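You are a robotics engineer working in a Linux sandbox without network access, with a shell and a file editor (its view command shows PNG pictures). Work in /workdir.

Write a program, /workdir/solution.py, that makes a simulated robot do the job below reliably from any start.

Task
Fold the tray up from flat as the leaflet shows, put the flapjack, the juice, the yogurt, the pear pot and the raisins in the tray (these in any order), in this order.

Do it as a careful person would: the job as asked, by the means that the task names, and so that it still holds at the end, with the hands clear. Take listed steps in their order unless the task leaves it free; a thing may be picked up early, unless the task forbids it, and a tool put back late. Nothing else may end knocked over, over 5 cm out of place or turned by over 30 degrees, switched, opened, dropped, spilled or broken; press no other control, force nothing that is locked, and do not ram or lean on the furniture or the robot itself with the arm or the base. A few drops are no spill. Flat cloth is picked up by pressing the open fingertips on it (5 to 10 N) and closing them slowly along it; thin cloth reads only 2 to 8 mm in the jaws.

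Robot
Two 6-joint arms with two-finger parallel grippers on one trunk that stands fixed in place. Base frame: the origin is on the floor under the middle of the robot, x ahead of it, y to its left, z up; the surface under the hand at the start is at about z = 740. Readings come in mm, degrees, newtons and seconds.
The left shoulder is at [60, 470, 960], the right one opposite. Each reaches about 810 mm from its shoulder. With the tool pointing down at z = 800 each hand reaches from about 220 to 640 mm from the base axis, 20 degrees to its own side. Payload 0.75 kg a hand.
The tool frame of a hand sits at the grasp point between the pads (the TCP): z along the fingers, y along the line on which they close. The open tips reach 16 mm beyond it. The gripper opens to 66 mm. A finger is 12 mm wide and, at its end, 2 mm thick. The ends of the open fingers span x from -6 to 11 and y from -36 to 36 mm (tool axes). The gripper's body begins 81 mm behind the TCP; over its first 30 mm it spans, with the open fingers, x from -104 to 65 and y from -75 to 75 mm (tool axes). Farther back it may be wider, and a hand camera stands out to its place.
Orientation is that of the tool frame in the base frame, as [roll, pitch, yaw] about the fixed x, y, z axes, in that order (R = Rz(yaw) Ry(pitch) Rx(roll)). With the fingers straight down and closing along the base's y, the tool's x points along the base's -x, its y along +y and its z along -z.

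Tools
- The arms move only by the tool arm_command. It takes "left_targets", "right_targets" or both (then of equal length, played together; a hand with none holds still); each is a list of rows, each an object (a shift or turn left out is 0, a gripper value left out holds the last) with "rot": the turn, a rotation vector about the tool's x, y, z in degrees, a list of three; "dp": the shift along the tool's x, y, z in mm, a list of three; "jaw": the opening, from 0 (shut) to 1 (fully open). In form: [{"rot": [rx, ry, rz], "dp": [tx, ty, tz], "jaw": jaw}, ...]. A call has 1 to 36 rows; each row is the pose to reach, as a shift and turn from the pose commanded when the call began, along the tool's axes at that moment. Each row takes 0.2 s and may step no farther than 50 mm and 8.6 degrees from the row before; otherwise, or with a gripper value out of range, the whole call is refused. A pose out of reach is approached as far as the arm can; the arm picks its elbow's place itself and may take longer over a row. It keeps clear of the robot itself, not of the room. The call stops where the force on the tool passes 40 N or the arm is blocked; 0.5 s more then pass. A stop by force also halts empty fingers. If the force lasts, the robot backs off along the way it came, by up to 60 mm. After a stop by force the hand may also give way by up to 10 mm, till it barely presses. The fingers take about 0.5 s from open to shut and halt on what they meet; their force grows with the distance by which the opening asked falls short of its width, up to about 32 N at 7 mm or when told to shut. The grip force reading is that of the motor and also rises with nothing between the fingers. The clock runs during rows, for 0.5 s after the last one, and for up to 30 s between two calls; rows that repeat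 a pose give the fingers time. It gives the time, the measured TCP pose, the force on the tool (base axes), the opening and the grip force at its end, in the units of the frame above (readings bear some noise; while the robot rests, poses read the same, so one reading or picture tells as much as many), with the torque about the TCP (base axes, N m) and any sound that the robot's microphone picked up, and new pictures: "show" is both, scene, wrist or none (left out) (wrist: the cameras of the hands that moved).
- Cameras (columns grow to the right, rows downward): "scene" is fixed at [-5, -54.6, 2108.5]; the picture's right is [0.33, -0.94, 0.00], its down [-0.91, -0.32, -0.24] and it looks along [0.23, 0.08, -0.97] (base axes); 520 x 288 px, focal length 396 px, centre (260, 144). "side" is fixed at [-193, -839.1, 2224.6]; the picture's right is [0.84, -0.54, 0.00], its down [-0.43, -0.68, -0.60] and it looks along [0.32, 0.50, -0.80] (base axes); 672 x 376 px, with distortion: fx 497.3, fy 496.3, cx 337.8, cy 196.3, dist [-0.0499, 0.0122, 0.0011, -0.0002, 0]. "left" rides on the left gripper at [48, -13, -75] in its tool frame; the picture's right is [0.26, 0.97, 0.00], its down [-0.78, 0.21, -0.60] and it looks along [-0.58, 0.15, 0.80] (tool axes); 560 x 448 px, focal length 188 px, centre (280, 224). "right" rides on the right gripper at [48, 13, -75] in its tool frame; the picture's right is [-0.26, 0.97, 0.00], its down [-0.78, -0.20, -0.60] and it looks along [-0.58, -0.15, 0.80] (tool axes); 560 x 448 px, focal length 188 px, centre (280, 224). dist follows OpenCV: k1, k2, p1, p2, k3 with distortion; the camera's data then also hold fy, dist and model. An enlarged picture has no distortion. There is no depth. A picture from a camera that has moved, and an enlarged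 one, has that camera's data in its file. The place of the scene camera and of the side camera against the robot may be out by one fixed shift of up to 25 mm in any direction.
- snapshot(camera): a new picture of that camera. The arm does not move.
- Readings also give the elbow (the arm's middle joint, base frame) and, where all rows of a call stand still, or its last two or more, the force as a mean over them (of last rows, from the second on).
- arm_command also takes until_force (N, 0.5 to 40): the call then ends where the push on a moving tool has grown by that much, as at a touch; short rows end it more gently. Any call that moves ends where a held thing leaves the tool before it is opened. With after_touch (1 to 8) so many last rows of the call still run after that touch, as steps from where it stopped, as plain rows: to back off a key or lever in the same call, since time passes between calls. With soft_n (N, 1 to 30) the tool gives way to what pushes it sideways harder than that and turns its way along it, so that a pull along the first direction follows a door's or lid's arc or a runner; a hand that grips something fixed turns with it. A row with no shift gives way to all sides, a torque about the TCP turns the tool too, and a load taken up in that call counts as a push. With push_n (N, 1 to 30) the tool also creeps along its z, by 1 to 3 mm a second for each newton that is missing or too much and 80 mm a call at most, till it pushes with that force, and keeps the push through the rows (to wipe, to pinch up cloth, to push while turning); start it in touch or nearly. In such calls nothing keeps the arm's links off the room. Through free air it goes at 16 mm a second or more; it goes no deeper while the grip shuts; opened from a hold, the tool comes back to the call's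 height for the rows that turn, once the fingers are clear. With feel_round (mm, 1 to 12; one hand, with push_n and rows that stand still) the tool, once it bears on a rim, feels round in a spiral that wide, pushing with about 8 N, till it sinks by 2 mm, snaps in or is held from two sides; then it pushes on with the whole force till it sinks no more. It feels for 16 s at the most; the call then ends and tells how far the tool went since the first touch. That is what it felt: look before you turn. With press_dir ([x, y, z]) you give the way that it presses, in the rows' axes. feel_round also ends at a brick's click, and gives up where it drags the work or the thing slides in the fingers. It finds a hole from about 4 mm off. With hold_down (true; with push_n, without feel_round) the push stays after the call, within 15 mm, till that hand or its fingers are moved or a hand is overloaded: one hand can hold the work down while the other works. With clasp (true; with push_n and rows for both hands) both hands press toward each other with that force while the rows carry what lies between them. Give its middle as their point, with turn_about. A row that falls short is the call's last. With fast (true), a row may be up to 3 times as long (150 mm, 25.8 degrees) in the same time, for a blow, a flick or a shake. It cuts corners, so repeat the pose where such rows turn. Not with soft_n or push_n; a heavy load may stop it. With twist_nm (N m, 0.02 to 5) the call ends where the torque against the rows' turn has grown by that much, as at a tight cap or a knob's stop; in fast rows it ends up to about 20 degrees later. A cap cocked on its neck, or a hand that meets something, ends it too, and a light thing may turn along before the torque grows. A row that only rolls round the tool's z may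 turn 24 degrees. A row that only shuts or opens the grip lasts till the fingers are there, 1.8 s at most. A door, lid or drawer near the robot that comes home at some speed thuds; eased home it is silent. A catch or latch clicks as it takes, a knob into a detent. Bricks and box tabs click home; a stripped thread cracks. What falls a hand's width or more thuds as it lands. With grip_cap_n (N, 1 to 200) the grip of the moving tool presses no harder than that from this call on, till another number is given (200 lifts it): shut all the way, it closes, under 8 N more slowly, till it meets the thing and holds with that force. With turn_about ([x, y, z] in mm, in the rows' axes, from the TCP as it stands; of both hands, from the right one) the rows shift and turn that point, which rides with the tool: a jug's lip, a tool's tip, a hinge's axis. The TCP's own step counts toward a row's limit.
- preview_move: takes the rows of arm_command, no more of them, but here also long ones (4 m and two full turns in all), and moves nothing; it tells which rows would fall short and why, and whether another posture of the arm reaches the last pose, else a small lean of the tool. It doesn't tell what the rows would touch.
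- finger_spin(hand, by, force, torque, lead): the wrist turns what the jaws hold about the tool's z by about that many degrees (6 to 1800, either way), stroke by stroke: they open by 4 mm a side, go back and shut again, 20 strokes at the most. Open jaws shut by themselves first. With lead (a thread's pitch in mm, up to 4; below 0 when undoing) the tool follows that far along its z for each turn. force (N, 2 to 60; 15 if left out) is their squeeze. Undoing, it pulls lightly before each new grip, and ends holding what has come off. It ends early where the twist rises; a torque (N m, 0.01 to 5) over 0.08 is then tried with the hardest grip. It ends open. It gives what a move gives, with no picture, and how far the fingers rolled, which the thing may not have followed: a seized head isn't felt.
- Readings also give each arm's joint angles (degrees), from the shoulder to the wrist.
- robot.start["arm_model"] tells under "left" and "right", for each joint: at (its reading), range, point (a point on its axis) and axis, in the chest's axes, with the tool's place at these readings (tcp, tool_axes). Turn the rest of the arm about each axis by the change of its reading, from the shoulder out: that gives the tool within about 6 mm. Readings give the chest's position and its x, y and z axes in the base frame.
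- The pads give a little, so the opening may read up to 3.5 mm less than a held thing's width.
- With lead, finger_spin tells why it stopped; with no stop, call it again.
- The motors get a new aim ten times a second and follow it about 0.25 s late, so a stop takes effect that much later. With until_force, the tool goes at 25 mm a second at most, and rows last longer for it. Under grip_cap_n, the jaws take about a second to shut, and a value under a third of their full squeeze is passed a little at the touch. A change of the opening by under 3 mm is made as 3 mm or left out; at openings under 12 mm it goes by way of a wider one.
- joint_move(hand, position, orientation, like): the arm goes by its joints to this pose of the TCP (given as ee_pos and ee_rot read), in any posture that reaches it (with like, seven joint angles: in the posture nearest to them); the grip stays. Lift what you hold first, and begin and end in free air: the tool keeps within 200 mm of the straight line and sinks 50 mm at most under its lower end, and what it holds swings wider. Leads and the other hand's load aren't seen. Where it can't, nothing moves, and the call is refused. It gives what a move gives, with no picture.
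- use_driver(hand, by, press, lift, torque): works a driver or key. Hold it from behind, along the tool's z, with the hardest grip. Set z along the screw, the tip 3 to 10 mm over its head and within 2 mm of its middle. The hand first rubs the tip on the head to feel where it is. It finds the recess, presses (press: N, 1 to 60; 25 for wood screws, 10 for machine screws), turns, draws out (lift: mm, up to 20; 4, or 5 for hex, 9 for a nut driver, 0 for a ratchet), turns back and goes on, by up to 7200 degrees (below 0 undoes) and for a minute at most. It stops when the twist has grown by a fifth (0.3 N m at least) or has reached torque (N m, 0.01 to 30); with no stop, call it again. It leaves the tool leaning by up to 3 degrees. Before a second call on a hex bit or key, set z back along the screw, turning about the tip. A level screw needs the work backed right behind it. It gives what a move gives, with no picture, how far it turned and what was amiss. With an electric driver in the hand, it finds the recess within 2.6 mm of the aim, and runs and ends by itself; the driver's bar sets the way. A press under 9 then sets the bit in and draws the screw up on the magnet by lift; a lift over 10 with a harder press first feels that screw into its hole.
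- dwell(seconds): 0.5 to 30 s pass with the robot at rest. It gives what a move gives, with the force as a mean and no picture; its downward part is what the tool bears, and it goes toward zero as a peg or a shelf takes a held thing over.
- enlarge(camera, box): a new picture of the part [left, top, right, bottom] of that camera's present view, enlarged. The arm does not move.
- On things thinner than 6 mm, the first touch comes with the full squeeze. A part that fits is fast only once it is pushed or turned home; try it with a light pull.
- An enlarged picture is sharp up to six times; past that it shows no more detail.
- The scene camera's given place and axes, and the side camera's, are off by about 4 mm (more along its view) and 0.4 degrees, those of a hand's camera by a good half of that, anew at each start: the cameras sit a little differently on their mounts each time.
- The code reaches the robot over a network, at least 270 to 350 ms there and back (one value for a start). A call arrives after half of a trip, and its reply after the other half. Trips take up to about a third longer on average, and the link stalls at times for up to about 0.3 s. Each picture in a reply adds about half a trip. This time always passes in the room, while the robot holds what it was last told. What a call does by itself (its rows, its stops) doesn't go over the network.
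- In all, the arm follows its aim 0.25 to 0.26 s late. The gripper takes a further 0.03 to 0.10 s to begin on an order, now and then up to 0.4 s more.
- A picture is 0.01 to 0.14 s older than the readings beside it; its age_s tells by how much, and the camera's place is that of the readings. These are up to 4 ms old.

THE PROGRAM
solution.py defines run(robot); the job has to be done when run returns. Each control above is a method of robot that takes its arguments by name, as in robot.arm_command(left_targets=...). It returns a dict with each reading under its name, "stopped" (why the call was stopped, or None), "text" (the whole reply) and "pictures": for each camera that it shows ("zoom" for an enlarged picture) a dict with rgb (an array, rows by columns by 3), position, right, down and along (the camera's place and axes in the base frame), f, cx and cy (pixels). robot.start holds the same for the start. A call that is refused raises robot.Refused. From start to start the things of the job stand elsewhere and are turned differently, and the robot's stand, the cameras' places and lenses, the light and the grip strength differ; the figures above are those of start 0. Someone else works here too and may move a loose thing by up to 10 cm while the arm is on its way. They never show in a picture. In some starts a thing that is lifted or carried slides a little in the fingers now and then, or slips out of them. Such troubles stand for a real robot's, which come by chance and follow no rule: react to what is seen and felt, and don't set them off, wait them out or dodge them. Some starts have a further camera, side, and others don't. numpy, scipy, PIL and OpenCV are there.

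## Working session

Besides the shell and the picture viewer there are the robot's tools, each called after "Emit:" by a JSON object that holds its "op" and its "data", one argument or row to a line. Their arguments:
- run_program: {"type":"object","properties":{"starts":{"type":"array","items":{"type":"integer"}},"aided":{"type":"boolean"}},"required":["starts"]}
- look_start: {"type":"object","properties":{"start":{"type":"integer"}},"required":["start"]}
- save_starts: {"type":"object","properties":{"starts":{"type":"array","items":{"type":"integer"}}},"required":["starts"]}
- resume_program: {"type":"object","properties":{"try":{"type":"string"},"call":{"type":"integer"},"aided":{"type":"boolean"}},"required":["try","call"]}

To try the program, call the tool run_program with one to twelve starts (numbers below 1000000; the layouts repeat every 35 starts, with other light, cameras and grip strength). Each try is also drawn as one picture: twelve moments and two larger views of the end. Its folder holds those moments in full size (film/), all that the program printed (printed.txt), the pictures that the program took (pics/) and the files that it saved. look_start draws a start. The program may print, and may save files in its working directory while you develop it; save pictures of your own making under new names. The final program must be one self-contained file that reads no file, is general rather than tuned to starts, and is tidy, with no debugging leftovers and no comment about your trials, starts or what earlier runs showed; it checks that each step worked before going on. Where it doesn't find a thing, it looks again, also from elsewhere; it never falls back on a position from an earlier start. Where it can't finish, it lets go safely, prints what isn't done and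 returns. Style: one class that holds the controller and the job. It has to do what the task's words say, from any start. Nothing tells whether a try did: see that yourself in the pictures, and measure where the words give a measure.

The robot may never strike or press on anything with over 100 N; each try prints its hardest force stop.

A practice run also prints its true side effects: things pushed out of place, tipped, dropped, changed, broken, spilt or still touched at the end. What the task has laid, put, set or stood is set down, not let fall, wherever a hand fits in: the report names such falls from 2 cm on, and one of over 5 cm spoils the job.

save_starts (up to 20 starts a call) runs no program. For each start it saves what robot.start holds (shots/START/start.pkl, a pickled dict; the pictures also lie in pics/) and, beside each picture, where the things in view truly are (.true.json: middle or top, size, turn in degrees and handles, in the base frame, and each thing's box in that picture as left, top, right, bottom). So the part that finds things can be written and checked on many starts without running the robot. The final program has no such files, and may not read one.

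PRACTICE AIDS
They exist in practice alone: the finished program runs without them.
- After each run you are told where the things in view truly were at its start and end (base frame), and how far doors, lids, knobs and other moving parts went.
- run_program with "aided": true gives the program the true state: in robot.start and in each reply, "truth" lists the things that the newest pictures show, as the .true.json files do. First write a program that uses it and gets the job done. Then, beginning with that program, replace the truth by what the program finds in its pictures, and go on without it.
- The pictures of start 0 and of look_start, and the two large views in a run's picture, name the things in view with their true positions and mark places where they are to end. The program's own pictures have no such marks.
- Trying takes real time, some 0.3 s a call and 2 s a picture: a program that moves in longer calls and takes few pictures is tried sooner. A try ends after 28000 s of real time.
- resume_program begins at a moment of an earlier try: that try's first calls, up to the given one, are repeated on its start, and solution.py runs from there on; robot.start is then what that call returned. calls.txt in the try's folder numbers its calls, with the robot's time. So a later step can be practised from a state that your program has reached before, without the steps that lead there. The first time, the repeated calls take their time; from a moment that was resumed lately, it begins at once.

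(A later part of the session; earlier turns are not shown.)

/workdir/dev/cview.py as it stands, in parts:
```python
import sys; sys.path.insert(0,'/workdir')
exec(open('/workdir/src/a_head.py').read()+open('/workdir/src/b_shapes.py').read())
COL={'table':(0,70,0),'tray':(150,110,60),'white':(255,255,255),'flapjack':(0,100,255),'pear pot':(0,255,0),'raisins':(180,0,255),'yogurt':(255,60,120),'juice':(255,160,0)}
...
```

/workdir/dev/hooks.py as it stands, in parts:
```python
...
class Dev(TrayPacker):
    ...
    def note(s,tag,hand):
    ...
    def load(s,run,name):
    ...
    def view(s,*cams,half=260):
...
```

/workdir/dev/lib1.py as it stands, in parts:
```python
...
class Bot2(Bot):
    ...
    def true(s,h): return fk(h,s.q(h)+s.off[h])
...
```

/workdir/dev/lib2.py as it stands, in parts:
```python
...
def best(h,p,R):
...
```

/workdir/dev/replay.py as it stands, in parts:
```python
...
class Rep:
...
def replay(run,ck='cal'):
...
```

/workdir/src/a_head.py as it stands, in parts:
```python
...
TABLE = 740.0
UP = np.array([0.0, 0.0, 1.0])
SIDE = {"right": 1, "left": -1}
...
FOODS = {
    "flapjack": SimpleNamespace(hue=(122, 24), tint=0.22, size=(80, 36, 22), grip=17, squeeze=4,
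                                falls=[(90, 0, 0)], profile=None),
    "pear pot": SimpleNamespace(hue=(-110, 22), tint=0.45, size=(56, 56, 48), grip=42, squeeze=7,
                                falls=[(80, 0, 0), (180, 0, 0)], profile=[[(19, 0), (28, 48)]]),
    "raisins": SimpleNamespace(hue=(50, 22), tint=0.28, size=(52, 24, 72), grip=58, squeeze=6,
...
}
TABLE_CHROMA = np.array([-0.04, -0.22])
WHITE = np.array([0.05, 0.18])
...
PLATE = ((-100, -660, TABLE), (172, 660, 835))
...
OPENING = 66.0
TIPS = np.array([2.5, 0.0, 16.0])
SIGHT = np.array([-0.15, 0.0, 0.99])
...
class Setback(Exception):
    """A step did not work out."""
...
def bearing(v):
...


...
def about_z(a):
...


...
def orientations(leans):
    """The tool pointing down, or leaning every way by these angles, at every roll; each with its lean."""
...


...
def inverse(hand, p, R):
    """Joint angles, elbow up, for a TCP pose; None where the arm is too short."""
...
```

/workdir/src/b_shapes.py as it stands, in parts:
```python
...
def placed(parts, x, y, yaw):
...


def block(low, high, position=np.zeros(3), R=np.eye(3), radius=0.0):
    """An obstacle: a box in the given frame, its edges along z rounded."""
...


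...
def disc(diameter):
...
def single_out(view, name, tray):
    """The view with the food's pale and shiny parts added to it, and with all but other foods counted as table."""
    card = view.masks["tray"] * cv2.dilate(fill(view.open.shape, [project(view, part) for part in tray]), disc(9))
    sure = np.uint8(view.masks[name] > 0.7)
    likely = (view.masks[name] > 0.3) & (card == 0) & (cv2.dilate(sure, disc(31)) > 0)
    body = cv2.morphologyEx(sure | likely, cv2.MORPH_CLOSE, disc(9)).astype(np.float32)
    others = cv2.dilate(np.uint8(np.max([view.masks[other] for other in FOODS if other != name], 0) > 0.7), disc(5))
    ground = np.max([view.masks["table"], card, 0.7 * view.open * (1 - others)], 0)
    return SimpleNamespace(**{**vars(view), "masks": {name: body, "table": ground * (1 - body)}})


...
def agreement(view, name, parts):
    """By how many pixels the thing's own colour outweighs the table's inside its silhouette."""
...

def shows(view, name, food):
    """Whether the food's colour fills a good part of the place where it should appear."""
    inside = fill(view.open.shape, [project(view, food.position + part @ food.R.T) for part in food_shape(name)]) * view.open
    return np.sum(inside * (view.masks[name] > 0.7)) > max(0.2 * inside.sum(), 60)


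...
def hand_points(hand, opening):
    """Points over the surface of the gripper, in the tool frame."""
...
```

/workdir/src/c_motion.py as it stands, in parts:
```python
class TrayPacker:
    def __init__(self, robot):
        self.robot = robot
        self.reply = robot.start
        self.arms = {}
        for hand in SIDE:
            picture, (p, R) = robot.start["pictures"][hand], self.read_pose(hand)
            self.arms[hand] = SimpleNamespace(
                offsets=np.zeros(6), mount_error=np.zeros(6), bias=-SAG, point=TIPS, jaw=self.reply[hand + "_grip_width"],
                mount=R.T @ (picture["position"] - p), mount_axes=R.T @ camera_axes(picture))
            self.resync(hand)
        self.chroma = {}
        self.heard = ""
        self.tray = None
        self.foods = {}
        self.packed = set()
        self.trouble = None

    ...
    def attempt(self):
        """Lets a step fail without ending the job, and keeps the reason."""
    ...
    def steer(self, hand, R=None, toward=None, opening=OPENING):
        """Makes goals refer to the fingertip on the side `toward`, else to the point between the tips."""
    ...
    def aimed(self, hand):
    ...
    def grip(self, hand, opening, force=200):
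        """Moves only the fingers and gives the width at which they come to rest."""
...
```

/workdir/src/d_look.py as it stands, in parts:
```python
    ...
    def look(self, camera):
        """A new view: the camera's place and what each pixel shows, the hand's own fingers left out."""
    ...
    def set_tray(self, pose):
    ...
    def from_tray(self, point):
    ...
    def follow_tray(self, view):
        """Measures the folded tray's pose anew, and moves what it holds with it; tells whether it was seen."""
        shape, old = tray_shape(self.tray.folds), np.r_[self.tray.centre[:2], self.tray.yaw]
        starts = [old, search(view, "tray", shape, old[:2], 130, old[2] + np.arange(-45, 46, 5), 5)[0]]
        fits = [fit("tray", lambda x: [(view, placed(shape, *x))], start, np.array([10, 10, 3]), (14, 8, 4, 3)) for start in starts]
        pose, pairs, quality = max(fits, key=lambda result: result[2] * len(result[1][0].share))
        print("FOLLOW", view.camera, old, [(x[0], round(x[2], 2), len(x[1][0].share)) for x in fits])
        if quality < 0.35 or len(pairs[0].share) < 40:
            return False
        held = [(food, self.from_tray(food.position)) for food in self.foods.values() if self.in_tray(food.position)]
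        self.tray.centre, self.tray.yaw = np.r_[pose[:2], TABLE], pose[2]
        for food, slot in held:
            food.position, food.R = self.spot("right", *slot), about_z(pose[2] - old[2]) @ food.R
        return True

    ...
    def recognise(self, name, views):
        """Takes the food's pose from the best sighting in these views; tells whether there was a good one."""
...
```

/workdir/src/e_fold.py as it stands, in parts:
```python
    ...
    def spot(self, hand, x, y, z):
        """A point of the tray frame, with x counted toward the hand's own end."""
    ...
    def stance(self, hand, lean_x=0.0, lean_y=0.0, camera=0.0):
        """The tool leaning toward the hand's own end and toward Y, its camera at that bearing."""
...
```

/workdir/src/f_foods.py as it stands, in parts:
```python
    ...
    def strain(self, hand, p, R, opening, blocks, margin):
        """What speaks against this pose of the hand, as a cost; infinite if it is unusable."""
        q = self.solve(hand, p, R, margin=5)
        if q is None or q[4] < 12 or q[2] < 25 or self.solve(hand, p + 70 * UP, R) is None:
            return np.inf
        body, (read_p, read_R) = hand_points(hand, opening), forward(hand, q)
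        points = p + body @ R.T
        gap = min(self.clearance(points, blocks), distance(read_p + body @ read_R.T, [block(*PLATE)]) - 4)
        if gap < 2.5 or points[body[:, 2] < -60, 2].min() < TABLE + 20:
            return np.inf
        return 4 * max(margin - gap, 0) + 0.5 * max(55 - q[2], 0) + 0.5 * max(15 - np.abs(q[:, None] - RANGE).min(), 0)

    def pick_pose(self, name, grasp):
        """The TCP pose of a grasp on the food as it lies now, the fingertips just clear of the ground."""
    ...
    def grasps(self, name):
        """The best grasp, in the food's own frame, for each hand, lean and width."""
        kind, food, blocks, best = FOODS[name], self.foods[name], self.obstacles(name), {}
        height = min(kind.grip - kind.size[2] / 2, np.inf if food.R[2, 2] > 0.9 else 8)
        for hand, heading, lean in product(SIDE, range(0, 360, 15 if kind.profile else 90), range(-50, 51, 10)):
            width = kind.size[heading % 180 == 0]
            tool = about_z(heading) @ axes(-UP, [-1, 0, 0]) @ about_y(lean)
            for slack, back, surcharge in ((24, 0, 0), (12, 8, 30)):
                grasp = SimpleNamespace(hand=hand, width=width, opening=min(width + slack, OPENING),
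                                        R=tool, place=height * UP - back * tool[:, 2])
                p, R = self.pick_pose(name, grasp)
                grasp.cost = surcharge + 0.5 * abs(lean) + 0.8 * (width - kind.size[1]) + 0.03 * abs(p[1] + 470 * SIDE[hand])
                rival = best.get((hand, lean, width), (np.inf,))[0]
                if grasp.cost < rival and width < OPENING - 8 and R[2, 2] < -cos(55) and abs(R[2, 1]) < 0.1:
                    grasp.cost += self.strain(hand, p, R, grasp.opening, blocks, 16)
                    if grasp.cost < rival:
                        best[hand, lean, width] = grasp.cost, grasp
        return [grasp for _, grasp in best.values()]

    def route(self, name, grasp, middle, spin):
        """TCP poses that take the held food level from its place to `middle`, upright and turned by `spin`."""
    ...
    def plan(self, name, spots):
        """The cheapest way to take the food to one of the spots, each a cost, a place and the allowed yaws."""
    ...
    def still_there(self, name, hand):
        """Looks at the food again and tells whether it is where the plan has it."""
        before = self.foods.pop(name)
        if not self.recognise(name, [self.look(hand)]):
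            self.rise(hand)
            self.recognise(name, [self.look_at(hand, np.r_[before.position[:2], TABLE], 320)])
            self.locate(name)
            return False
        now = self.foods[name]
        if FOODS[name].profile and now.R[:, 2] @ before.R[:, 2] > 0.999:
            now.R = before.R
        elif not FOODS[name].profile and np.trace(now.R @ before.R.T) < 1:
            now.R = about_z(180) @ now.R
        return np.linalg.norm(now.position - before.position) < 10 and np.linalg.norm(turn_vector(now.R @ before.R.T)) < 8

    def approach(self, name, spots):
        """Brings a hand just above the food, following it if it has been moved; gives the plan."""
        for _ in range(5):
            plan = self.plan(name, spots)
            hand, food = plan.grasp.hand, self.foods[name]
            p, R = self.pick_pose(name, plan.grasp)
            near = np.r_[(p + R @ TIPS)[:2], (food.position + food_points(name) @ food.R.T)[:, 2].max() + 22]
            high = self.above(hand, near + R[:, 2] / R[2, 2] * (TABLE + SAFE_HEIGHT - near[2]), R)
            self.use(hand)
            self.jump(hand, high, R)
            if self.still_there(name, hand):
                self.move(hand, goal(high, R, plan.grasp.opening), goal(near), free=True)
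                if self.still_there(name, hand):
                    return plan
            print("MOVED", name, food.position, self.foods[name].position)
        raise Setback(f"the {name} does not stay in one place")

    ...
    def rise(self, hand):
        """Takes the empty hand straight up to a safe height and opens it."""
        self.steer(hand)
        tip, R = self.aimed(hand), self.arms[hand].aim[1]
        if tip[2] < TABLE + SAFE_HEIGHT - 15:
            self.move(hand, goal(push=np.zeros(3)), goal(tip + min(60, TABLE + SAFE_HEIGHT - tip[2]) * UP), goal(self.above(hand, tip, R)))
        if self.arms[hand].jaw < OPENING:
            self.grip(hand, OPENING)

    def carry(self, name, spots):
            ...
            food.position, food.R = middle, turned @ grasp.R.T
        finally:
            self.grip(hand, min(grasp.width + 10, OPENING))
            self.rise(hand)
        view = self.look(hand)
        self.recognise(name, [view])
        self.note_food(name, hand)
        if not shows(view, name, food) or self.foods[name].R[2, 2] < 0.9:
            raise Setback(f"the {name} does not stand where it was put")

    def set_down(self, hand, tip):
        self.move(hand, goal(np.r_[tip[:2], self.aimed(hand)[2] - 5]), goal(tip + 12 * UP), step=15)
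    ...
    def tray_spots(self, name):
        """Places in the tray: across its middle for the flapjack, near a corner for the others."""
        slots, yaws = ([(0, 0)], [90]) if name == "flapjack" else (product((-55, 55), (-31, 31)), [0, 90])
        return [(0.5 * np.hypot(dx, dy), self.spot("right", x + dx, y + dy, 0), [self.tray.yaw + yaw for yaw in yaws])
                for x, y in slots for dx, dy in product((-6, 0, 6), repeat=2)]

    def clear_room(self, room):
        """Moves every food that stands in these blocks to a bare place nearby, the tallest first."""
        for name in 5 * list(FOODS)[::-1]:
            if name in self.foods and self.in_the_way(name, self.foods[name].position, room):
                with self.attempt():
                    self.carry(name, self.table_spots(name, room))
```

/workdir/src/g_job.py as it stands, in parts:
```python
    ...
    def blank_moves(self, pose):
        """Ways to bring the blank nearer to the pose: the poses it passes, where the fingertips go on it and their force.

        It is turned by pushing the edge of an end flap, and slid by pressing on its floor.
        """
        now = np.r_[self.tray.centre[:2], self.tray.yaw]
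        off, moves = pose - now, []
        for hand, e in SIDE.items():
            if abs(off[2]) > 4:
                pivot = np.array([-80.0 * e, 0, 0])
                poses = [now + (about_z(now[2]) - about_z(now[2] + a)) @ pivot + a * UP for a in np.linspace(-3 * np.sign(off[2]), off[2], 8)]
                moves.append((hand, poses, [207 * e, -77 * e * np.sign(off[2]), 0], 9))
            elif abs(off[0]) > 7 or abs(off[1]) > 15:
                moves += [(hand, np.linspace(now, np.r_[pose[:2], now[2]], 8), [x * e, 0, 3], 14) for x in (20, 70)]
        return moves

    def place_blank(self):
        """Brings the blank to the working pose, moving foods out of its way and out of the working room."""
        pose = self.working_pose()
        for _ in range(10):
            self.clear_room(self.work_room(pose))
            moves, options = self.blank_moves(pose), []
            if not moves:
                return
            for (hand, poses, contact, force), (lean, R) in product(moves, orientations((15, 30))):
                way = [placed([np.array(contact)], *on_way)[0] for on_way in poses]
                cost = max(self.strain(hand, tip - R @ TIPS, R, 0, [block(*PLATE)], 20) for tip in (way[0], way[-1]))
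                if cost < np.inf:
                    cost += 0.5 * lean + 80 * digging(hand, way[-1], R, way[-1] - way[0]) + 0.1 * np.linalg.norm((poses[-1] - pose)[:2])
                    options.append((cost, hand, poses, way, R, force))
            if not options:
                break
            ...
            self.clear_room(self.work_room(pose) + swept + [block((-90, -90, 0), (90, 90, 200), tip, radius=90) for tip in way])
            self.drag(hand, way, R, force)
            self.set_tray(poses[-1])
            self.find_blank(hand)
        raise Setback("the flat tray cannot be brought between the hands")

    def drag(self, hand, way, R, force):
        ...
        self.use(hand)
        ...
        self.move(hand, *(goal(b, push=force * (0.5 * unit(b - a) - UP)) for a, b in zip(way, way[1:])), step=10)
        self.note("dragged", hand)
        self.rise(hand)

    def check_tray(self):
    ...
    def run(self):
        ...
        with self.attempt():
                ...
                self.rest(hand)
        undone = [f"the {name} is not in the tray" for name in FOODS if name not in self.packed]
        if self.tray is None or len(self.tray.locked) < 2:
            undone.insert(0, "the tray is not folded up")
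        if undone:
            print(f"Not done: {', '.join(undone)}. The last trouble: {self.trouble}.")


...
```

```bash
cd /workdir && cp -r src dev/src_bak_054 && python3 - <<'E'
import re
def sub(f,a,b):
    s=open(f).read(); assert s.count(a)==1,(f,a,s.count(a)); open(f,'w').write(s.replace(a,b))
sub('src/b_shapes.py','''    likely = (view.masks[name] > 0.3) & (card == 0) & (cv2.dilate(sure, disc(31)) > 0)
''','''    beside = cv2.distanceTransform(1 - sure, cv2.DIST_L2, 5) < max(15, 0.5 * np.sqrt(sure.sum()))
    likely = (view.masks[name] > 0.3) & (card == 0) & beside
''')
sub('src/d_look.py','''        pose, pairs, quality = max(fits, key=lambda result: result[2] * len(result[1][0].share))
        print("FOLLOW", view.camera, old, [(x[0], round(x[2], 2), len(x[1][0].share)) for x in fits])
''','''        stays, strays = (agreement(view, "tray", placed(shape, *pose)) for pose, _, _ in fits)
        pose, pairs, quality = fits[int(strays > 1.03 * stays)]
        print("FOLLOW", view.camera, old, [(x[0], round(x[2], 2), len(x[1][0].share)) for x in fits], round(stays), round(strays))
''')
sub('src/f_foods.py','''[block(*PLATE)]) - 4)''','''[block(*PLATE)]) - 9)''')
sub('src/f_foods.py','''            for slack, back, surcharge in ((24, 0, 0), (12, 8, 30)):
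                grasp = SimpleNamespace(hand=hand, width=width, opening=min(width + slack, OPENING),
                                        R=tool, place=height * UP - back * tool[:, 2])
                p, R = self.pick_pose(name, grasp)
                grasp.cost = surcharge + 0.5 * abs(lean) + 0.8 * (width - kind.size[1]) + 0.03 * abs(p[1] + 470 * SIDE[hand])
                rival = best.get((hand, lean, width), (np.inf,))[0]
''','''            for slack, back, aside, surcharge in HOLDS[:2] if kind.profile else HOLDS:
                grasp = SimpleNamespace(hand=hand, width=width, opening=min(width + slack, OPENING), kind=(name, hand, lean, width),
                                        R=tool, place=about_z(heading) @ [aside, 0, height] - back * tool[:, 2])
                p, R = self.pick_pose(name, grasp)
                grasp.cost = (surcharge + 0.5 * abs(lean) + 0.8 * (width - kind.size[1]) + 0.03 * abs(p[1] + 470 * SIDE[hand])
                              + 15 * self.tried[grasp.kind])
                rival = best.get(grasp.kind, (np.inf,))[0]
''')
sub('src/f_foods.py','''best[hand, lean, width] = grasp.cost, grasp''','''best[grasp.kind] = grasp.cost, grasp''')
sub('src/f_foods.py','''            hand, food = plan.grasp.hand, self.foods[name]
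''','''            hand, food = plan.grasp.hand, self.foods[name]
            self.tried[plan.grasp.kind] += 1
''')
sub('src/f_foods.py','''            raise Setback(f"the {name} does not stand where it was put")
''','''            raise Setback(f"the {name} does not stand where it was put")
        self.tried.clear()
''')
sub('src/f_foods.py','''        before = self.foods.pop(name)
        if not self.recognise(name, [self.look(hand)]):
            self.rise(hand)
''','''        before, view = self.foods[name], self.look(hand)
        if not self.recognise(name, [view]) and not shows(view, name, before, 0.6):
            del self.foods[name]
            self.rise(hand)
''')
sub('src/b_shapes.py','''def shows(view, name, food):
    """Whether the food's colour fills a good part of the place where it should appear."""''','''def shows(view, name, food, share=0.2):
    """Whether the food's colour fills this share of the place where it should appear."""''')
sub('src/b_shapes.py','max(0.2 * inside.sum(), 60)','max(share * inside.sum(), 60)')
sub('src/a_head.py','''TABLE_CHROMA =''','''# Ways to hold a food: the jaws' play, the fingertips' place behind and beside the usual one, and the cost.
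HOLDS = [(24, 0, 0, 0), (12, 8, 0, 30), (12, 8, 11, 55), (12, 8, -11, 55)]
TABLE_CHROMA =''')
sub('src/c_motion.py','''        self.packed = set()
''','''        self.tried = Counter()
        self.packed = set()
''')
sub('src/f_foods.py','''        """Takes the empty hand straight up to a safe height and opens it."""
        self.steer(hand)
        tip, R = self.aimed(hand), self.arms[hand].aim[1]
''','''        """Lets go of what the hand holds, takes it straight up to a safe height and opens it."""
        self.steer(hand)
        tip, R, width = self.aimed(hand), self.arms[hand].aim[1], self.reply[hand + "_grip_width"]
        if width > self.arms[hand].jaw + 4:
            self.grip(hand, min(width + 25, OPENING))
''')
sub('src/g_job.py','''            self.drag(hand, way, R, force)
            self.set_tray(poses[-1])
''','''            with self.attempt():
                self.drag(hand, way, R, force)
                self.set_tray(poses[-1])
            self.use(hand)
''')
sub('src/g_job.py','''        self.note("dragged", hand)
        self.rise(hand)
''','''        self.note("dragged", hand)
''')
sub('src/g_job.py','''        undone = [f"the {name} is not in the tray" for name in FOODS if name not in self.packed]
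        if self.tray is None or len(self.tray.locked) < 2:
            undone.insert(0, "the tray is not folded up")
''','''        undone = [f"putting the {name} in the tray" for name in FOODS if name not in self.packed]
        if self.tray is None or len(self.tray.locked) < 2:
            undone.insert(0, "folding the tray up")
''')
E
cat > dev/plansweep.py <<'E'
exec(open('/workdir/dev/replay.py').read())
import json,builtins
P=builtins.print
def print(*a): pass
class Sim(TrayPacker):
    def carry(s,name,spots):
        t=time.time()
        try: pl=s.plan(name,spots)
        except Setback: s.log.append(f'{name[:2]}:FAIL'); raise
        g=pl.grasp; f=s.foods[name]; R=s.route(name,g,pl.middle,pl.spin)[-1][1]; f.position,f.R=pl.middle,R@g.R.T
        s.log.append(f"{name[:2]}:{g.hand[0]}{g.kind[2]}{'*' if g.opening<min(66,g.width+24) else ''}{'<' if np.linalg.norm(g.place[:2])>9 else ''}/{pl.cost:.0f}"); s.slow=max(s.slow,time.time()-t)
    def drag(s,hand,way,R,force): s.log.append('T' if force==9 else 'S')
    def find_blank(s,h): pass
    def use(s,h): pass
def layout(n):
    T={}
    for f in glob.glob(f'/workdir/shots/{n}/pics/*.true.json'):
        d=json.load(open(f)); d=d if isinstance(d,list) else d.get('things',d)
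        for t in d: T[t['name']]=t
    return T
for n in map(int,sys.argv[2:]) if sys.argv[2:] else range(35):
    rng=np.random.default_rng(n+100*int(sys.argv[1])); T=layout(n); r=Rep(); r.Refused=KeyError; r.start=pickle.load(open(f'/workdir/shots/{n}/start.pkl','rb')); j=Sim(r); j.log=[]; j.slow=0
    for h in SIDE: j.arms[h].offsets=rng.uniform(-1,1,6)*[2,1.5,1.8,4.5,4,4.5]
    j.tray=SimpleNamespace(folds={},locked=set()); j.set_tray([*T['tray']['centre'][:2],T['tray']['yaw']])
    j.foods={k:SimpleNamespace(position=np.array(T[k]['centre'])-[3,0,0],R=about_z(T[k].get('yaw',0))) for k in FOODS}
    j.back=np.c_[np.full(160,790),np.arange(-800,800,10)]
    j.bare=np.array([[x,y,TABLE] for x in range(240,700,20) for y in range(-600,600,20) if all(np.hypot(*(f.position[:2]-[x,y]))>70 for f in j.foods.values())])
    try:
        j.place_blank(); j.log.append('|'); j.tray.folds={('wall',1):90}; j.tray.locked=set(SIDE)
        for k in FOODS:
            with j.attempt(): j.carry(k,j.tray_spots(k))
    except Setback as e: j.log.append(str(e))
    P(n,' '.join(j.log),round(j.slow),flush=True)
E
time python3 dev/plansweep.py 0
```

```text
0 ju:l0/8 yo:r0/8 ra:l0/9 pe:r0/8 fl:r-20/45 T S | fl:r0/5 pe:r-20/16 ra:l10/15 yo:r0/3 ju:l50/36 3
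1 ju:l0/12 pe:r0/7 fl:r0/4 yo:r-30/38 T S | fl:r0/5 pe:r-10/19 ra:l0/3 yo:r0/16 ju:l-10/12 1
2 ju:l0/10 yo:r0/11 ra:l-20/108 fl:r0/8 fl:r0/4 T S | fl:r0/3 pe:r-20/17 ra:l0/6 yo:r0/1 ju:l-40/40 3
3 ra:l0/29 pe:r0/7 fl:r0/23 T S | fl:r0/9 pe:r-20/19 ra:l0/3 yo:r-30/35 ju:l-30/25 2
4 ju:l0/8 pe:r0/9 fl:r0/9 S | fl:r0/4 pe:r-10/16 ra:l10/20 yo:r0/1 ju:l-40/34 1
5 ju:l0/8 yo:r0/15 ra:l0/7 pe:r0/13 fl:r0/6 T S | fl:r0/1 pe:r-20/22 ra:l0/3 yo:r0/6 ju:l-10/12 2
6 ju:l0/6 pe:r0/7 fl:r-10/25 T S | fl:r0/5 pe:r-20/19 ra:l0/5 yo:r30/26 ju:l-30/24 1
7 ju:l0/30 yo:r0/13 T S | fl:r0/7 pe:r-20/19 ra:l0/6 yo:r0/7 ju:l10/15 1
8 ju:l0/12 yo:r0/22 ra:l0/8 pe:r0/12 T S | fl:r0/6 pe:r-10/15 ra:l0/4 yo:r0/3 ju:l10/15 1
9 ju:l0/13 yo:r0/7 ra:l0/10 pe:r0/4 fl:r0/7 fl:r0/4 T S | fl:r0/2 pe:r-10/12 ra:l0/4 yo:r0/8 ju:l10/15 0
10 ju:l0/12 ra:l0/9 pe:r0/4 pe:r0/2 T S | fl:r0/6 pe:r20/15 ra:l0/7 yo:r10/9 ju:l10/13 1
11 ju:l0/14 yo:r0/6 ra:l0/11 fl:r0/7 T S | fl:r0/4 pe:r-20/16 ra:l0/13 yo:r0/2 ju:l30/24 1
12 ju:l0/7 yo:r-30/51 pe:r0/12 fl:r0/18 S | fl:r0/6 pe:r-20/18 ra:l0/4 yo:r0/7 ju:l-10/12 1
13 ju:l0/11 yo:r10/19 ra:l-30/34 pe:r0/27 fl:r0/8 S | fl:r0/3 pe:r-20/20 ra:l0/4 yo:r0/11 ju:l-10/17 1
14 ju:l0/11 yo:r0/9 ra:l0/10 pe:r0/13 pe:r0/5 T S | fl:r0/7 pe:r-20/17 ra:l0/12 yo:r0/2 ju:l-40/33 1
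15 ju:l0/10 ra:l-40*</95 pe:r0/4 fl:r0/19 S | fl:r0/4 pe:r-20/15 ra:l0/7 yo:r0/6 ju:l-10/11 1
16 ju:l0/8 yo:r-30/40 ra:l-10/50 pe:r0/7 fl:r-10/32 T S | fl:r0/10 pe:r10/17 ra:l0/8 yo:r0/6 ju:l-10/10 3
17 ju:l0/12 yo:r0/5 ra:l-40/53 pe:r0/8 T S | fl:r0/7 pe:r-20/19 ra:l-10/18 yo:r0/1 ju:l50/37 1
18 ju:l0/14 ra:l30/64 pe:r0/13 fl:r0/5 pe:r0/5 T S | fl:r0/2 pe:r-20/16 ra:l0/10 yo:r0/2 ju:l-40/31 1
19 ju:l0/9 yo:r-20/36 ra:l0/23 fl:r0/6 S | fl:r0/4 pe:r-20/14 ra:l0/8 yo:r0/2 ju:l-50/39 1
20 ju:l0/8 yo:r0/10 ra:l0/8 fl:r-30/38 T S | fl:r0/3 pe:r-20/16 ra:l0/7 yo:r0/6 ju:l-50/33 1
21 ju:l0/10 ra:l0/7 pe:r0/7 fl:r-20/36 T S | fl:r0/4 pe:r-20/15 ra:l0/7 yo:r0/7 ju:l30/37 1
22 ju:l0/8 yo:r-10/25 ra:r-20/44 S | fl:r0/7 pe:r-20/18 ra:r0/2 yo:r0/3 ju:l-10/15 1
23 ju:l0/10 yo:r0/10 ra:l0/8 fl:r0/5 T S | fl:r0/1 pe:r-20/19 ra:l0/4 yo:r0/2 ju:l-10/10 1
24 ju:l0/12 yo:r0/12 ra:l0/23 yo:r0/2 pe:r0/4 S | fl:r0/7 pe:r-10/14 ra:l0/9 yo:r0/7 ju:l-40/45 1
25 ju:l0/16 ra:l0/11 pe:r0/3 fl:r0/24 T S | fl:r0/9 pe:r-10/15 ra:l0/7 yo:r0/9 ju:l-10/10 1
26 yo:r0/13 ra:l0/9 fl:r0/5 ju:l0/8 T S | fl:r0/6 pe:r-20/19 ra:l10/15 yo:r0/6 ju:l-40/40 1
27 ju:l0/26 ra:l0/11 pe:r0/4 yo:r0/8 pe:r0/5 T S | fl:r0/8 pe:r-20/18 ra:l0/7 yo:r0/9 ju:l-30/21 1
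28 ju:l0/15 ra:l0/12 fl:r0/4 T S | fl:r0/6 pe:r-20/16 ra:l0/4 yo:r0/8 ju:l-10/18 1
29 pe:r0/9 fl:r0/7 T S | fl:r0/4 pe:r-10/18 ra:l0/4 yo:r30/40 ju:l-10/15 1
30 ju:l0/11 yo:r0/6 ra:l0/18 fl:r0/7 the flat tray cannot be brought between the hands 0
31 ju:l0/8 ra:l0/10 pe:r0/12 fl:r0/4 | fl:r0/6 pe:r-20/18 ra:l0/6 yo:r0/8 ju:l-20/16 1
32 ju:l0/12 ra:l-30/66 yo:r-10/32 pe:r0/5 T S | fl:r0/4 pe:r-10/13 ra:l-10/15 yo:r0/5 ju:l-50/46 3
33 ju:l0/10 yo:r0/11 ra:l0/10 pe:r-10/33 fl:r0/13 ra:l0/8 T S | fl:r0/6 pe:r-20/14 ra:l0/8 yo:r0/5 ju:l50/34 1
34 ju:l0/8 yo:r0/9 ra:l0/14 pe:r0/19 fl:r0/8 T S | fl:r0/3 pe:r-20/14 ra:l0/6 yo:r0/6 ju:l30/28 1
real	1m59.944s
user	1m59.946s
sys	0m0.075s
```

```bash
cd /workdir && cat > dev/sub.py <<'E'
def sub(f,a,b):
    f='/workdir/'+f; s=open(f).read(); assert s.count(a)==1,(f,a,s.count(a)); open(f,'w').write(s.replace(a,b))
E
python3 - <<'E'
exec(open('/workdir/dev/sub.py').read())
sub('src/g_job.py','orientations((15, 30))','orientations((15, 30, 42))')
sub('src/f_foods.py','''        """Places in the tray: across its middle for the flapjack, near a corner for the others."""
        slots, yaws = ([(0, 0)], [90]) if name == "flapjack" else (product((-55, 55), (-31, 31)), [0, 90])
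        return [(0.5 * np.hypot(dx, dy), self.spot("right", x + dx, y + dy, 0), [self.tray.yaw + yaw for yaw in yaws])
                for x, y in slots for dx, dy in product((-6, 0, 6), repeat=2)]
''','''        """Places in the tray: across its middle for the flapjack, in a corner for the others, the tall ones in front."""
        slots, yaws = ([(0, 0)], [90]) if name == "flapjack" else (product((-55, 55), (-31, 31)), [0, 90])
        tall = FOODS[name].size[2] > 80
        return [(0.5 * np.hypot(dx, dy) + 20 * (tall == (y > 0)), self.spot("right", x + dx, y + dy, 0),
                 [self.tray.yaw + yaw for yaw in yaws]) for x, y in slots for dx, dy in product((-6, 0, 6), repeat=2)]
''')
E
(python3 dev/plansweep.py 0 > /tmp/s0.txt &  python3 dev/plansweep.py 1 > /tmp/s1.txt; wait); cut -d'|' -f2 /tmp/s0.txt | paste - - ; grep -hE "FAIL|cannot|\*" /tmp/s0.txt /tmp/s1.txt
cat > /tmp/st.py <<'E'
exec(open('/workdir/dev/replay.py').read())
r=Rep(); r.start=pickle.load(open('/workdir/shots/1/start.pkl','rb')); j=TrayPacker(r); j.tray=SimpleNamespace(); j.set_tray([395,-45,-90])
for h in SIDE:
    for lx,ly,cam in [(30,0,-90),(35,-28,0),(35,25,0),(35,-28,-30),(35,25,30),(35,25,-30),(20,-35,-45),(45,20,0)]:
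        R=j.stance(h,lx,ly,cam); p=j.spot(h,130,0,20)-R@(j.arms[h].mount+320*SIGHT); B=p+hand_points(h,66)@R.T
        print(h,lx,ly,cam,inverse(h,p,R),'tip',j.from_tray(p+R@TIPS),'cam',j.from_tray(p+R@j.arms[h].mount),'low',round(B[:,2].min()-TABLE))
E
python3 /tmp/st.py
```

```text
 fl:r0/25 pe:r20/19 ra:l10/10 yo:r0/3 ju:l0/2 3	 fl:r0/25 pe:r-10/19 ra:l10/9 yo:r0/15 ju:l-30/27 1
 fl:r0/23 pe:r-20/17 ra:l0/26 yo:r0/1 ju:l-40/60 3	 fl:r0/29 pe:r-20/19 ra:l-10/9 yo:r-30/32 ju:l-30/25 2
 fl:r0/24 pe:r-10/17 ra:l0/32 yo:r0/1 ju:l-40/52 1	 fl:r0/21 pe:r-20/22 ra:l-10/10 yo:r0/6 ju:l0/6 1
 fl:r0/25 pe:r-20/19 ra:l-10/11 yo:r30/28 ju:l0/2 0	 fl:r0/27 pe:r-20/19 ra:l10/13 yo:r0/5 ju:l30/26 1
 fl:r0/26 pe:r-10/15 ra:l10/9 yo:r0/2 ju:l30/28 1	 fl:r0/22 pe:r-10/12 ra:l-10/10 yo:r0/8 ju:l0/7 0
 fl:r0/26 pe:r20/15 ra:l10/14 yo:r10/9 ju:l0/6 1	 fl:r0/24 pe:r-20/16 ra:l0/33 yo:r0/2 ju:l50/53 1
 fl:r0/26 pe:r-20/18 ra:l-10/12 yo:r0/7 ju:l0/6 0	 fl:r0/23 pe:r-20/20 ra:l-10/12 yo:r0/11 ju:l30/32 1
 fl:r0/27 pe:r-20/17 ra:l0/32 yo:r0/2 ju:l-40/53 1	 fl:r0/24 pe:r-20/15 ra:l-10/15 yo:r0/6 ju:l0/4 0
 fl:r0/30 pe:r10/17 ra:l10/13 yo:r0/5 ju:l-30/28 3	 fl:r0/27 pe:r-20/19 ra:l0/28 yo:r0/1 ju:l50/54 1
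 fl:r0/22 pe:r-20/16 ra:l0/30 yo:r0/2 ju:l-40/51 1	 fl:r0/24 pe:r-20/14 ra:l0/28 yo:r0/2 ju:l-50/59 1
 fl:r0/23 pe:r-20/16 ra:l0/27 yo:r0/6 ju:l-50/53 1	 fl:r0/24 pe:r-20/15 ra:l0/27 yo:r0/7 ju:l-40/60 1
 fl:r0/27 pe:r-20/19 ra:r0/2 yo:r0/3 ju:l0/7 1	 fl:r0/21 pe:r-20/19 ra:l10/10 yo:r0/2 ju:l0/3 1
 fl:r0/27 pe:r-10/14 ra:l0/29 yo:r0/7 ju:l-40/65 1	 fl:r0/29 pe:r-10/15 ra:l10/12 yo:r0/7 ju:l30/29 0
 fl:r0/26 pe:r-20/21 ra:l0/29 yo:r0/6 ju:l-40/60 1	 fl:r0/28 pe:r-20/18 ra:l0/27 yo:r0/9 ju:l-40/58 1
 fl:r0/26 pe:r-20/16 ra:l-10/11 yo:r0/8 ju:l0/9 0	 fl:r0/24 pe:r-10/18 ra:l10/9 yo:r30/40 ju:l-10/15 1
30 ju:l0/11 yo:r0/6 ra:l0/18 fl:r0/7 the flat tray cannot be brought between the hands 0	 fl:r0/26 pe:r-20/18 ra:l-20/16 yo:r0/6 ju:l30/28 1
 fl:r0/24 pe:r-10/13 ra:l0/28 yo:r0/5 ju:l-50/66 3	 fl:r0/26 pe:r-20/14 ra:l0/28 yo:r0/5 ju:l50/54 1
 fl:r0/23 pe:r-20/14 ra:l0/26 yo:r0/6 ju:l40/73 1	
15 ju:l0/10 ra:l-40*</95 pe:r0/4 fl:r0/19 S | fl:r0/24 pe:r-20/15 ra:l-10/15 yo:r0/6 ju:l0/4 0
30 ju:l0/11 yo:r0/6 ra:l0/18 fl:r0/7 the flat tray cannot be brought between the hands 0
15 ju:l0/10 ra:FAIL pe:r0/4 fl:r0/19 ra:FAIL ra:FAIL ra:FAIL ra:FAIL ra:FAIL ra:FAIL ra:FAIL ra:FAIL ra:FAIL S ra:FAIL ra:FAIL ra:FAIL ra:FAIL ra:FAIL | fl:r0/24 pe:r-20/15 ra:FAIL yo:r0/2 ju:l0/4 0
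30 ju:l0/11 yo:r0/6 ra:l0/18 fl:r0/7 the flat tray cannot be brought between the hands 0
right 30 0 -90 [ 10.9   1.5 112.5  33.1  64.   -3.4] tip [252.6  -2.  209.3] cam [288.4 -48.  294.4] low 192
right 35 -28 0 [  20.6  -25.1  147.3   46.2   29.2 -112.9] tip [250.1 -79.3 193.6] cam [ 337.4 -114.7  235.6] low 174
right 35 25 0 [  6.7  34.2  71.6  35.1  94.2 -79.7] tip [252.4  90.4 186.5] cam [340.3 102.2 239.1] low 169
right 35 -28 -30 [ 18.8 -25.  148.2  48.3  29.6 -80.7] tip [255.6 -80.7 189.1] cam [ 329.7 -141.7  226.7] low 181
right 35 25 30 [   7.3   33.9   71.2   35.4   94.3 -115. ] tip [246.3  91.  190.5] cam [332.4 130.  231.6] low 185
right 35 25 -30 [  6.2  33.7  72.8  34.9  93.8 -52.3] tip [256.8  87.1 185. ] cam [335.5  82.9 251.5] low 163
right 20 -35 -45 [ 58.  -24.6 144.2 -37.   31.6  35.6] tip [ 203.6 -116.8  198.3] cam [ 252.5 -196.9  241.1] low 187
right 45 20 0 [ -0.9  27.4  90.5  43.1  84.8 -96. ] tip [285.7  66.5 169. ] cam [381.9  67.7 206.1] low 153
left 30 0 -90 [ 24.6   6.1 106.5  32.3  58.3   9.5] tip [-253.9   -2.7  209.5] cam [-288.4  -48.   294.4] low 192
left 35 -28 0 [ 41.9 -15.2 139.1  25.4  16.8 -78. ] tip [-251.1  -78.5  194.4] cam [-337.4 -114.7  235.6] low 175
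left 35 25 0 [ 16.4  38.3  64.4  37.9  91.1 -70.3] tip [-253.4   91.5  186.4] cam [-340.3  102.2  239.1] low 169
left 35 -28 -30 [ 40.8 -15.4 140.4  29.1  16.3 -46.7] tip [-257.   -80.3  189.4] cam [-329.7 -141.7  226.7] low 182
left 35 25 30 [  17.    38.4   63.3   38.1   91.5 -105.4] tip [-246.7   92.5  190.6] cam [-332.4  130.   231.6] low 185
left 35 25 -30 [ 15.9  37.5  66.2  37.8  90.5 -43. ] tip [-258.1   87.7  184.8] cam [-335.5   82.9  251.5] low 162
left 20 -35 -45 [ 68.1  -8.8 130.1 -43.4  36.   49.4] tip [-205.  -116.9  198.8] cam [-252.5 -196.9  241.1] low 187
left 45 20 0 [ 10.2  28.8  88.1  47.1  78.5 -88.3] tip [-286.7   67.5  168.8] cam [-381.9   67.7  206.1] low 153
```

```bash
cd /workdir && cat > /tmp/dbg.py <<'E'
src=open('/workdir/dev/plansweep.py').read()
src=src.replace("        t=time.time()\n","""        t=time.time()
        if s.tray.locked and name in('raisins','juice'):
            P(name,s.foods[name].position,round(bearing(s.foods[name].R[:,0])))
            for k in range(4):
                try: pl=s.plan(name,spots[9*k:9*k+9]); P('  ',k,pl.middle,round(pl.cost),round(pl.grasp.cost),pl.grasp.kind,round(pl.spin),pl.lifts[-1])
                except Setback: P('  ',k,'no')
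""")
exec(src)
E
python3 /tmp/dbg.py 0 2 7 17
```

```text
raisins [360. 380. 776.] -76
   0 [361.   10.  778.8] 26 3 ('raisins', 'left', 0, 24) -14 85
   1 no
   2 [ 367.  -100.   778.8] 39 18 ('raisins', 'left', -30, 24) -14 85
   3 [ 429.  -100.   778.8] 30 23 ('raisins', 'left', -40, 24) -14 85
juice [280.  280.  792.5] -137
   0 no
   1 no
   2 no
   3 [ 429.  -100.   795.3] 60 26 ('juice', 'left', -40, 38) 47 115
2 ju:l0/10 yo:r0/11 ra:l-20/108 fl:r0/8 fl:r0/4 T S | fl:r0/23 pe:r-20/17 ra:l0/26 yo:r0/1 ju:l-40/60 3
raisins [243. 323. 776.] 156
   0 [367.   10.  778.8] 26 4 ('raisins', 'left', 0, 24) 24 85
   1 [429.   10.  778.8] 13 9 ('raisins', 'left', 10, 24) 24 85
   2 [ 361.  -100.   778.8] 53 14 ('raisins', 'left', 20, 24) 114 85
   3 no
juice [360.  380.  792.5] 63
   0 no
   1 no
   2 [ 361.  -100.   795.3] 26 18 ('juice', 'left', 30, 38) 27 115
   3 no
7 ju:l0/30 yo:r0/13 T S | fl:r0/27 pe:r-20/19 ra:l10/13 yo:r0/5 ju:l30/26 1
raisins [280. 280. 776.] -48
   0 [367.   10.  778.8] 28 6 ('raisins', 'left', 0, 24) -42 85
   1 no
   2 [ 367.  -100.   778.8] 48 21 ('raisins', 'left', 30, 24) 138 85
   3 [ 429.  -100.   778.8] 40 26 ('raisins', 'left', 40, 24) 138 85
juice [460.  380.  792.5] 32
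   0 no
   1 no
   2 no
   3 [ 435.  -100.   795.3] 54 28 ('juice', 'left', 50, 38) 58 85
17 ju:l0/12 yo:r0/5 ra:l-40/53 pe:r0/8 T S | fl:r0/27 pe:r-20/19 ra:l0/28 yo:r0/1 ju:l50/54 2
```

```bash
cd /workdir && python3 - <<'E'
exec(open('/workdir/dev/sub.py').read())
sub('src/f_foods.py','''        """Places in the tray: across its middle for the flapjack, in a corner for the others, the tall ones in front."""
        slots, yaws = ([(0, 0)], [90]) if name == "flapjack" else (product((-55, 55), (-31, 31)), [0, 90])
        tall = FOODS[name].size[2] > 80
        return [(0.5 * np.hypot(dx, dy) + 20 * (tall == (y > 0)), self.spot("right", x + dx, y + dy, 0),
''','''        """Places in the tray: the middle for the flapjack, else a corner, best on the food's side and in front if it is tall."""
        slots, yaws = ([(0, 0)], [90]) if name == "flapjack" else (product((-55, 55), (-31, 31)), [0, 90])
        tall, side = FOODS[name].size[2] > 80, self.from_tray(self.foods[name].position)[0]
        return [(0.5 * np.hypot(dx, dy) + 30 * (x * side < 0) + 20 * (tall == (y > 0)), self.spot("right", x + dx, y + dy, 0),
''')
E
cat > /tmp/dbg.py <<'E'
sys_argv=['','0','999']
src=open('/workdir/dev/plansweep.py').read().split("for n in map")[0]
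exec(src)
r=Rep(); r.Refused=KeyError; r.start=pickle.load(open(f'/workdir/shots/30/start.pkl','rb')); j=Sim(r)
j.tray=SimpleNamespace(folds={},locked=set())
for n in range(35):
    T=layout(n); j.set_tray([*T['tray']['centre'][:2],T['tray']['yaw']])
    if abs(j.tray.yaw+90)>24:
        P(n,j.tray.centre,j.tray.yaw)
        for hand,poses,c,f in j.blank_moves(np.array([398,-45,-90.])):
            w=[placed([np.array(c)],*p)[0] for p in poses]; P('  ',hand,w[0],w[-1],round(np.hypot(w[0][0]-60,w[0][1]+470*SIDE[hand])),'end',poses[-1])
E
python3 /tmp/dbg.py; grep -hE "DRAG|BLANK|dragged" runs/054_*/dbg.txt | cut -c1-200
```

```text
0 [395. -49. 740.] -124.0
   right [ 205.5 -165.5  740. ] [ 362.7 -269.7  740. ] 337 end [439.7 -62.7 -90. ]
   left [584.5  67.5 740. ] [427.3 171.7 740. ] 661 end [350.3 -35.3 -90. ]
1 [399. -75. 740.] -62.0
   right [ 575.3 -210.7  740. ] [ 438.4 -291.4  740. ] 577 end [361.4 -84.4 -90. ]
   left [222.7  60.7 740. ] [359.6 141.4 740. ] 440 end [436.6 -65.6 -90. ]
5 [327. -17. 740.] -64.0
   right [ 498.4 -158.8  740. ] [ 368.9 -232.1  740. ] 538 end [291.9 -25.1 -90. ]
   left [155.6 124.8 740. ] [285.1 198.1 740. ] 358 end [362.1  -8.9 -90. ]
18 [ 297. -120.  740.] -60.0
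   right [ 477.9 -249.5  740. ] [ 334.  -337.7  740. ] 473 end [ 257.  -130.7  -90. ]
   left [116.1   9.5 740. ] [260.   97.7 740. ] 464 end [ 337.  -109.3  -90. ]
23 [402. -79. 740.] -41.0
   right [ 615.2 -142.5  740. ] [ 418.6 -313.5  740. ] 645 end [ 341.6 -106.5  -90. ]
   left [188.8 -15.5 740. ] [385.4 155.5 740. ] 502 end [462.4 -51.5 -90. ]
26 [312.  46. 740.] -59.0
   right [495.1 -80.3 740. ] [ 347.8 -172.4  740. ] 584 end [270.8  34.6 -90. ]
   left [128.9 172.3 740. ] [276.2 264.4 740. ] 306 end [353.2  57.4 -90. ]
27 [ 409. -243.  740.] -57.0
   right [ 596.4 -362.8  740. ] [ 442.4 -462.9  740. ] 547 end [ 365.4 -255.9  -90. ]
   left [ 221.6 -123.2  740. ] [375.6 -23.1 740. ] 615 end [ 452.6 -230.1  -90. ]
30 [ 378. -102.  740.] -129.0
   right [ 179.1 -201.6  740. ] [ 351.3 -326.8  740. ] 294 end [ 428.3 -119.8  -90. ]
   left [576.9  -2.4 740. ] [404.7 122.8 740. ] 700 end [327.7 -84.2 -90. ]
DRAG left [328.7 -19.2 743. ] [401.9  24.9 743. ] [ 0.  0. -1.] 0.059096201679571456
170 dragged   l tip [115.1  65.6   2.9] err [-2.9 -5.1 -0.1] F [-0.7 -9.1 21.6] w 3.8  
BLANK left meant [398.  -45.  -93.2] seen [391.1 -49.4] -96.6 [392.0, -53.0, 741.0] -97.0 t 275.9
DRAG left [505.8 141.2 740. ] [458.8 158.1 740. ] [ 0.  0. -1.] 0
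209 dragged   l tip [218.1  41.5  -0. ] err [ 4.1 -1.8 -0. ] F [-3.6 11.9  7.6] w 2.2  
BLANK left meant [381.8 -48.9 -90. ] seen [379.5 -49.4] -90.4 [380.0, -53.0, 742.0] -91.0 t 336.1
DRAG left [379.9  20.6 743. ] [398.4  25.  743. ] [ 0.  0. -1.] 0.21469561198941325
218 dragged   l tip [74.7 20.3  2.7] err [ 0.2  1.9 -0.3] F [ 2.4 -9.9 15.9] w 2.6  
BLANK left meant [398.  -45.  -90.4] seen [400.1 -43.4] -90.7 [401.0, -46.0, 741.0] -91.0 t 351.9
DRAG right [ 613.6 -139.9  740. ] [ 416.9 -311.2  740. ] [ 0.5  0.  -0.9] 0
134 dragged   r tip [ 161.7 -165.5    1.7] err [-4.5  0.9  1.7] F [3.  5.9 4.5] w 1.3  
BLANK right meant [ 339.9 -104.2  -90. ] seen [ 290.6 -137.6] -76.3 [293.0, -141.0, 742.0] 104.0 t 224.5
DRAG right [ 427.9 -312.7  740. ] [ 348.7 -346.9  740. ] [ 0.  0. -1.] 0
159 dragged   r tip [218.4  -0.1  -0.8] err [ 1.4 -7.  -0.8] F [0.3 8.3 2.6] w 2.1  
BLANK right meant [ 271.7 -139.9  -90. ] seen [ 264.9 -136.9] -90.0 [266.0, -140.0, 741.0] 90.0 t 271.4
DRAG left [264.9 -66.9 743. ] [398.  25. 743.] [ 0.  0. -1.] 0.023380845686531503
169 dragged   l tip [166.4 137.8   2.1] err [ 4.4  4.7 -0.9] F [  5.8 -10.7  19.3] w 2.5  
BLANK left meant [398. -45. -90.] seen [390.4 -53.1] -96.1 [392.0, -54.0, 741.0] 84.0 t 294.4
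DRAG left [503.2 138.7 740. ] [458.9 154.4 740. ] [ 0.  0. -1.] 0
178 dragged   l tip [219.4  43.   -1.2] err [ 5.8 -3.3 -1.2] F [-3.1 10.9  5.6] w 3.2  
BLANK left meant [381.9 -52.6 -90. ] seen [379.6 -54.1] -90.3 [381.0, -55.0, 742.0] 90.0 t 309.1
DRAG left [379.9  15.9 743. ] [398.4  25.  743. ] [ 0.  0. -1.] 0.09910347698313375
187 dragged   l tip [81.7 21.6  2.3] err [ 2.5  3.2 -0.7] F [ 1.9 -8.9 16.9] w 2.9  
BLANK left meant [398.  -45.  -90.3] seen [401.8 -44.3] -90.8 [403.0, -45.0, 741.0] 89.0 t 324.7
DRAG left [587.7 160.1 740. ] [546.4 174.5 740. ] [ 0.2 -0.2 -1. ] 0
 94 dragged   l tip [218.5  46.6   1.2] err [ 5.5 -2.8  1.2] F [-2.2 13.4  6.4] w 2.6  
BLANK left meant [469.4 -32.5 -90. ] seen [466.4 -33.7] -89.8 [467.0, -34.0, 742.0] 90.0 t 165.4
DRAG right [ 466.7 -103.7  743. ] [ 398.3 -115.   743. ] [ 0.  0. -1.] 0
104 dragged   r tip [ 87.3 -76.6   3.4] err [ 6.3 -8.2  0.4] F [-3.9  8.6 12.8] w 2.6  
BLANK right meant [398.  -45.  -89.8] seen [392.  -51.9] -93.0 [393.0, -52.0, 741.0] 87.0 t 186.0
```

```bash
cd /workdir && python3 - <<'E'
exec(open('/workdir/dev/sub.py').read())
sub('src/a_head.py','(12, 8, -11, 55)]','(12, 8, -11, 55), (10, 6, 19, 85), (10, 6, -19, 85)]')
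sub('src/f_foods.py','''[block(*PLATE)]) - 9)''','''[block(*PLATE)]) - 7)''')
sub('src/g_job.py','''        """Ways to bring the blank nearer to the pose: the poses it passes, where the fingertips go on it and their force.

        It is turned by pushing the edge of an end flap, and slid by pressing on its floor.
        """''','''        """Ways to bring the blank nearer to the pose: a cost, the hand, the poses passed, the fingertips' place and force.

        It is turned by pushing the edge of an end flap, and then, or if need be before, slid by pressing on its floor.
        """''')
sub('src/g_job.py','''                moves.append((hand, poses, [207 * e, -77 * e * np.sign(off[2]), 0], 9))
            elif abs(off[0]) > 7 or abs(off[1]) > 15:
                moves += [(hand, np''','''                moves.append((0, hand, poses, [207 * e, -77 * e * np.sign(off[2]), 0], 9))
            if abs(off[0]) > 7 or abs(off[1]) > 15:
                moves += [(500, hand, np''')
sub('src/g_job.py','''            for (hand, poses, contact, force), (lean, R) in''','''            for (cost, hand, poses, contact, force), (lean, R) in''')
sub('src/g_job.py','''                cost = max(self.strain''','''                cost += max(self.strain''')
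sub('src/g_job.py','orientations((15, 30, 42))','orientations((15, 28, 38))')
E
(python3 dev/plansweep.py 0 > /tmp/s0.txt;python3 dev/plansweep.py 2 > /tmp/s2.txt) &  python3 dev/plansweep.py 1 > /tmp/s1.txt; python3 dev/plansweep.py 3 > /tmp/s3.txt; wait; cut -d'|' -f2 /tmp/s0.txt | paste - - - | head -6; grep -hE "FAIL|cannot|\*|^30" /tmp/s[0-3].txt
```

```text
 fl:r0/25 pe:r20/19 ra:l10/10 yo:r0/3 ju:l0/2 3	 fl:r0/25 pe:r-10/19 ra:l10/9 yo:r0/16 ju:l0/5 1	 fl:r0/23 pe:r-10/20 ra:l-10/9 yo:r0/4 ju:l0/8 3
 fl:r0/29 pe:r-20/19 ra:l-10/9 yo:r30/37 ju:l-10/21 1	 fl:r0/24 pe:r-10/18 ra:l-10/14 yo:r0/4 ju:l0/5 0	 fl:r0/21 pe:r-20/22 ra:l-10/10 yo:r0/6 ju:l0/6 0
 fl:r0/25 pe:r-20/19 ra:l-10/11 yo:r30/28 ju:l0/2 0	 fl:r0/27 pe:r-20/19 ra:l-10/13 yo:r0/7 ju:l0/6 0	 fl:r0/26 pe:r-10/15 ra:l10/9 yo:r0/3 ju:l0/7 1
 fl:r0/22 pe:r-10/12 ra:l-10/10 yo:r0/8 ju:l0/7 0	 fl:r0/26 pe:r20/15 ra:l10/14 yo:r10/10 ju:l0/6 0	 fl:r0/24 pe:r-20/18 ra:l10/15 yo:r0/2 ju:l0/5 0
 fl:r0/26 pe:r-20/18 ra:l-10/12 yo:r0/8 ju:l0/6 0	 fl:r0/23 pe:r-20/20 ra:l-10/12 yo:r0/11 ju:l0/7 0	 fl:r0/27 pe:r-10/21 ra:l-10/14 yo:r0/5 ju:l0/4 0
 fl:r0/24 pe:r-20/15 ra:l-10/15 yo:r0/6 ju:l0/4 0	 fl:r0/30 pe:r10/17 ra:l10/13 yo:r0/6 ju:l0/4 3	 fl:r0/27 pe:r-20/23 ra:l-10/14 yo:r0/4 ju:l0/6 0
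15 ju:l0/10 ra:l-40*</89 pe:r0/4 fl:r0/19 S | fl:r0/24 pe:r-20/15 ra:l-10/15 yo:r0/6 ju:l0/4 0
30 ju:l0/11 yo:r0/6 ra:l0/18 fl:r0/7 pe:r0/11 S T S | fl:r0/28 pe:r20/20 ra:l-10/11 yo:r0/3 ju:l0/5 0
15 ju:l0/10 ra:l-50*</161 pe:r0/4 fl:r0/19 S | fl:r0/24 pe:r-20/15 ra:l-10/14 yo:r0/6 ju:l0/4 0
30 ju:l0/11 yo:r0/6 ra:l0/18 fl:r0/7 pe:r0/11 S T S | fl:r0/28 pe:r20/20 ra:l-10/11 yo:r0/3 ju:l0/5 0
15 ju:l0/10 ra:l-50*/90 pe:r0/4 fl:r0/20 S | fl:r0/24 pe:r-20/15 ra:l-10/15 yo:r0/6 ju:l0/4 0
30 ju:l0/11 yo:r0/6 ra:l0/18 fl:r0/7 pe:r0/11 S T S | fl:r0/28 pe:r-10/19 ra:l-10/10 yo:r0/3 ju:l0/5 0
15 ju:l0/10 ra:l-50*</161 pe:r0/4 fl:r0/19 S | fl:r0/24 pe:r-20/15 ra:l-10/14 yo:r0/6 ju:l0/4 0
30 ju:l0/11 yo:r0/6 ra:l0/18 fl:r0/7 pe:r0/12 T S | fl:r0/28 pe:r-10/23 ra:l-10/10 yo:r0/3 ju:l0/5 1
```

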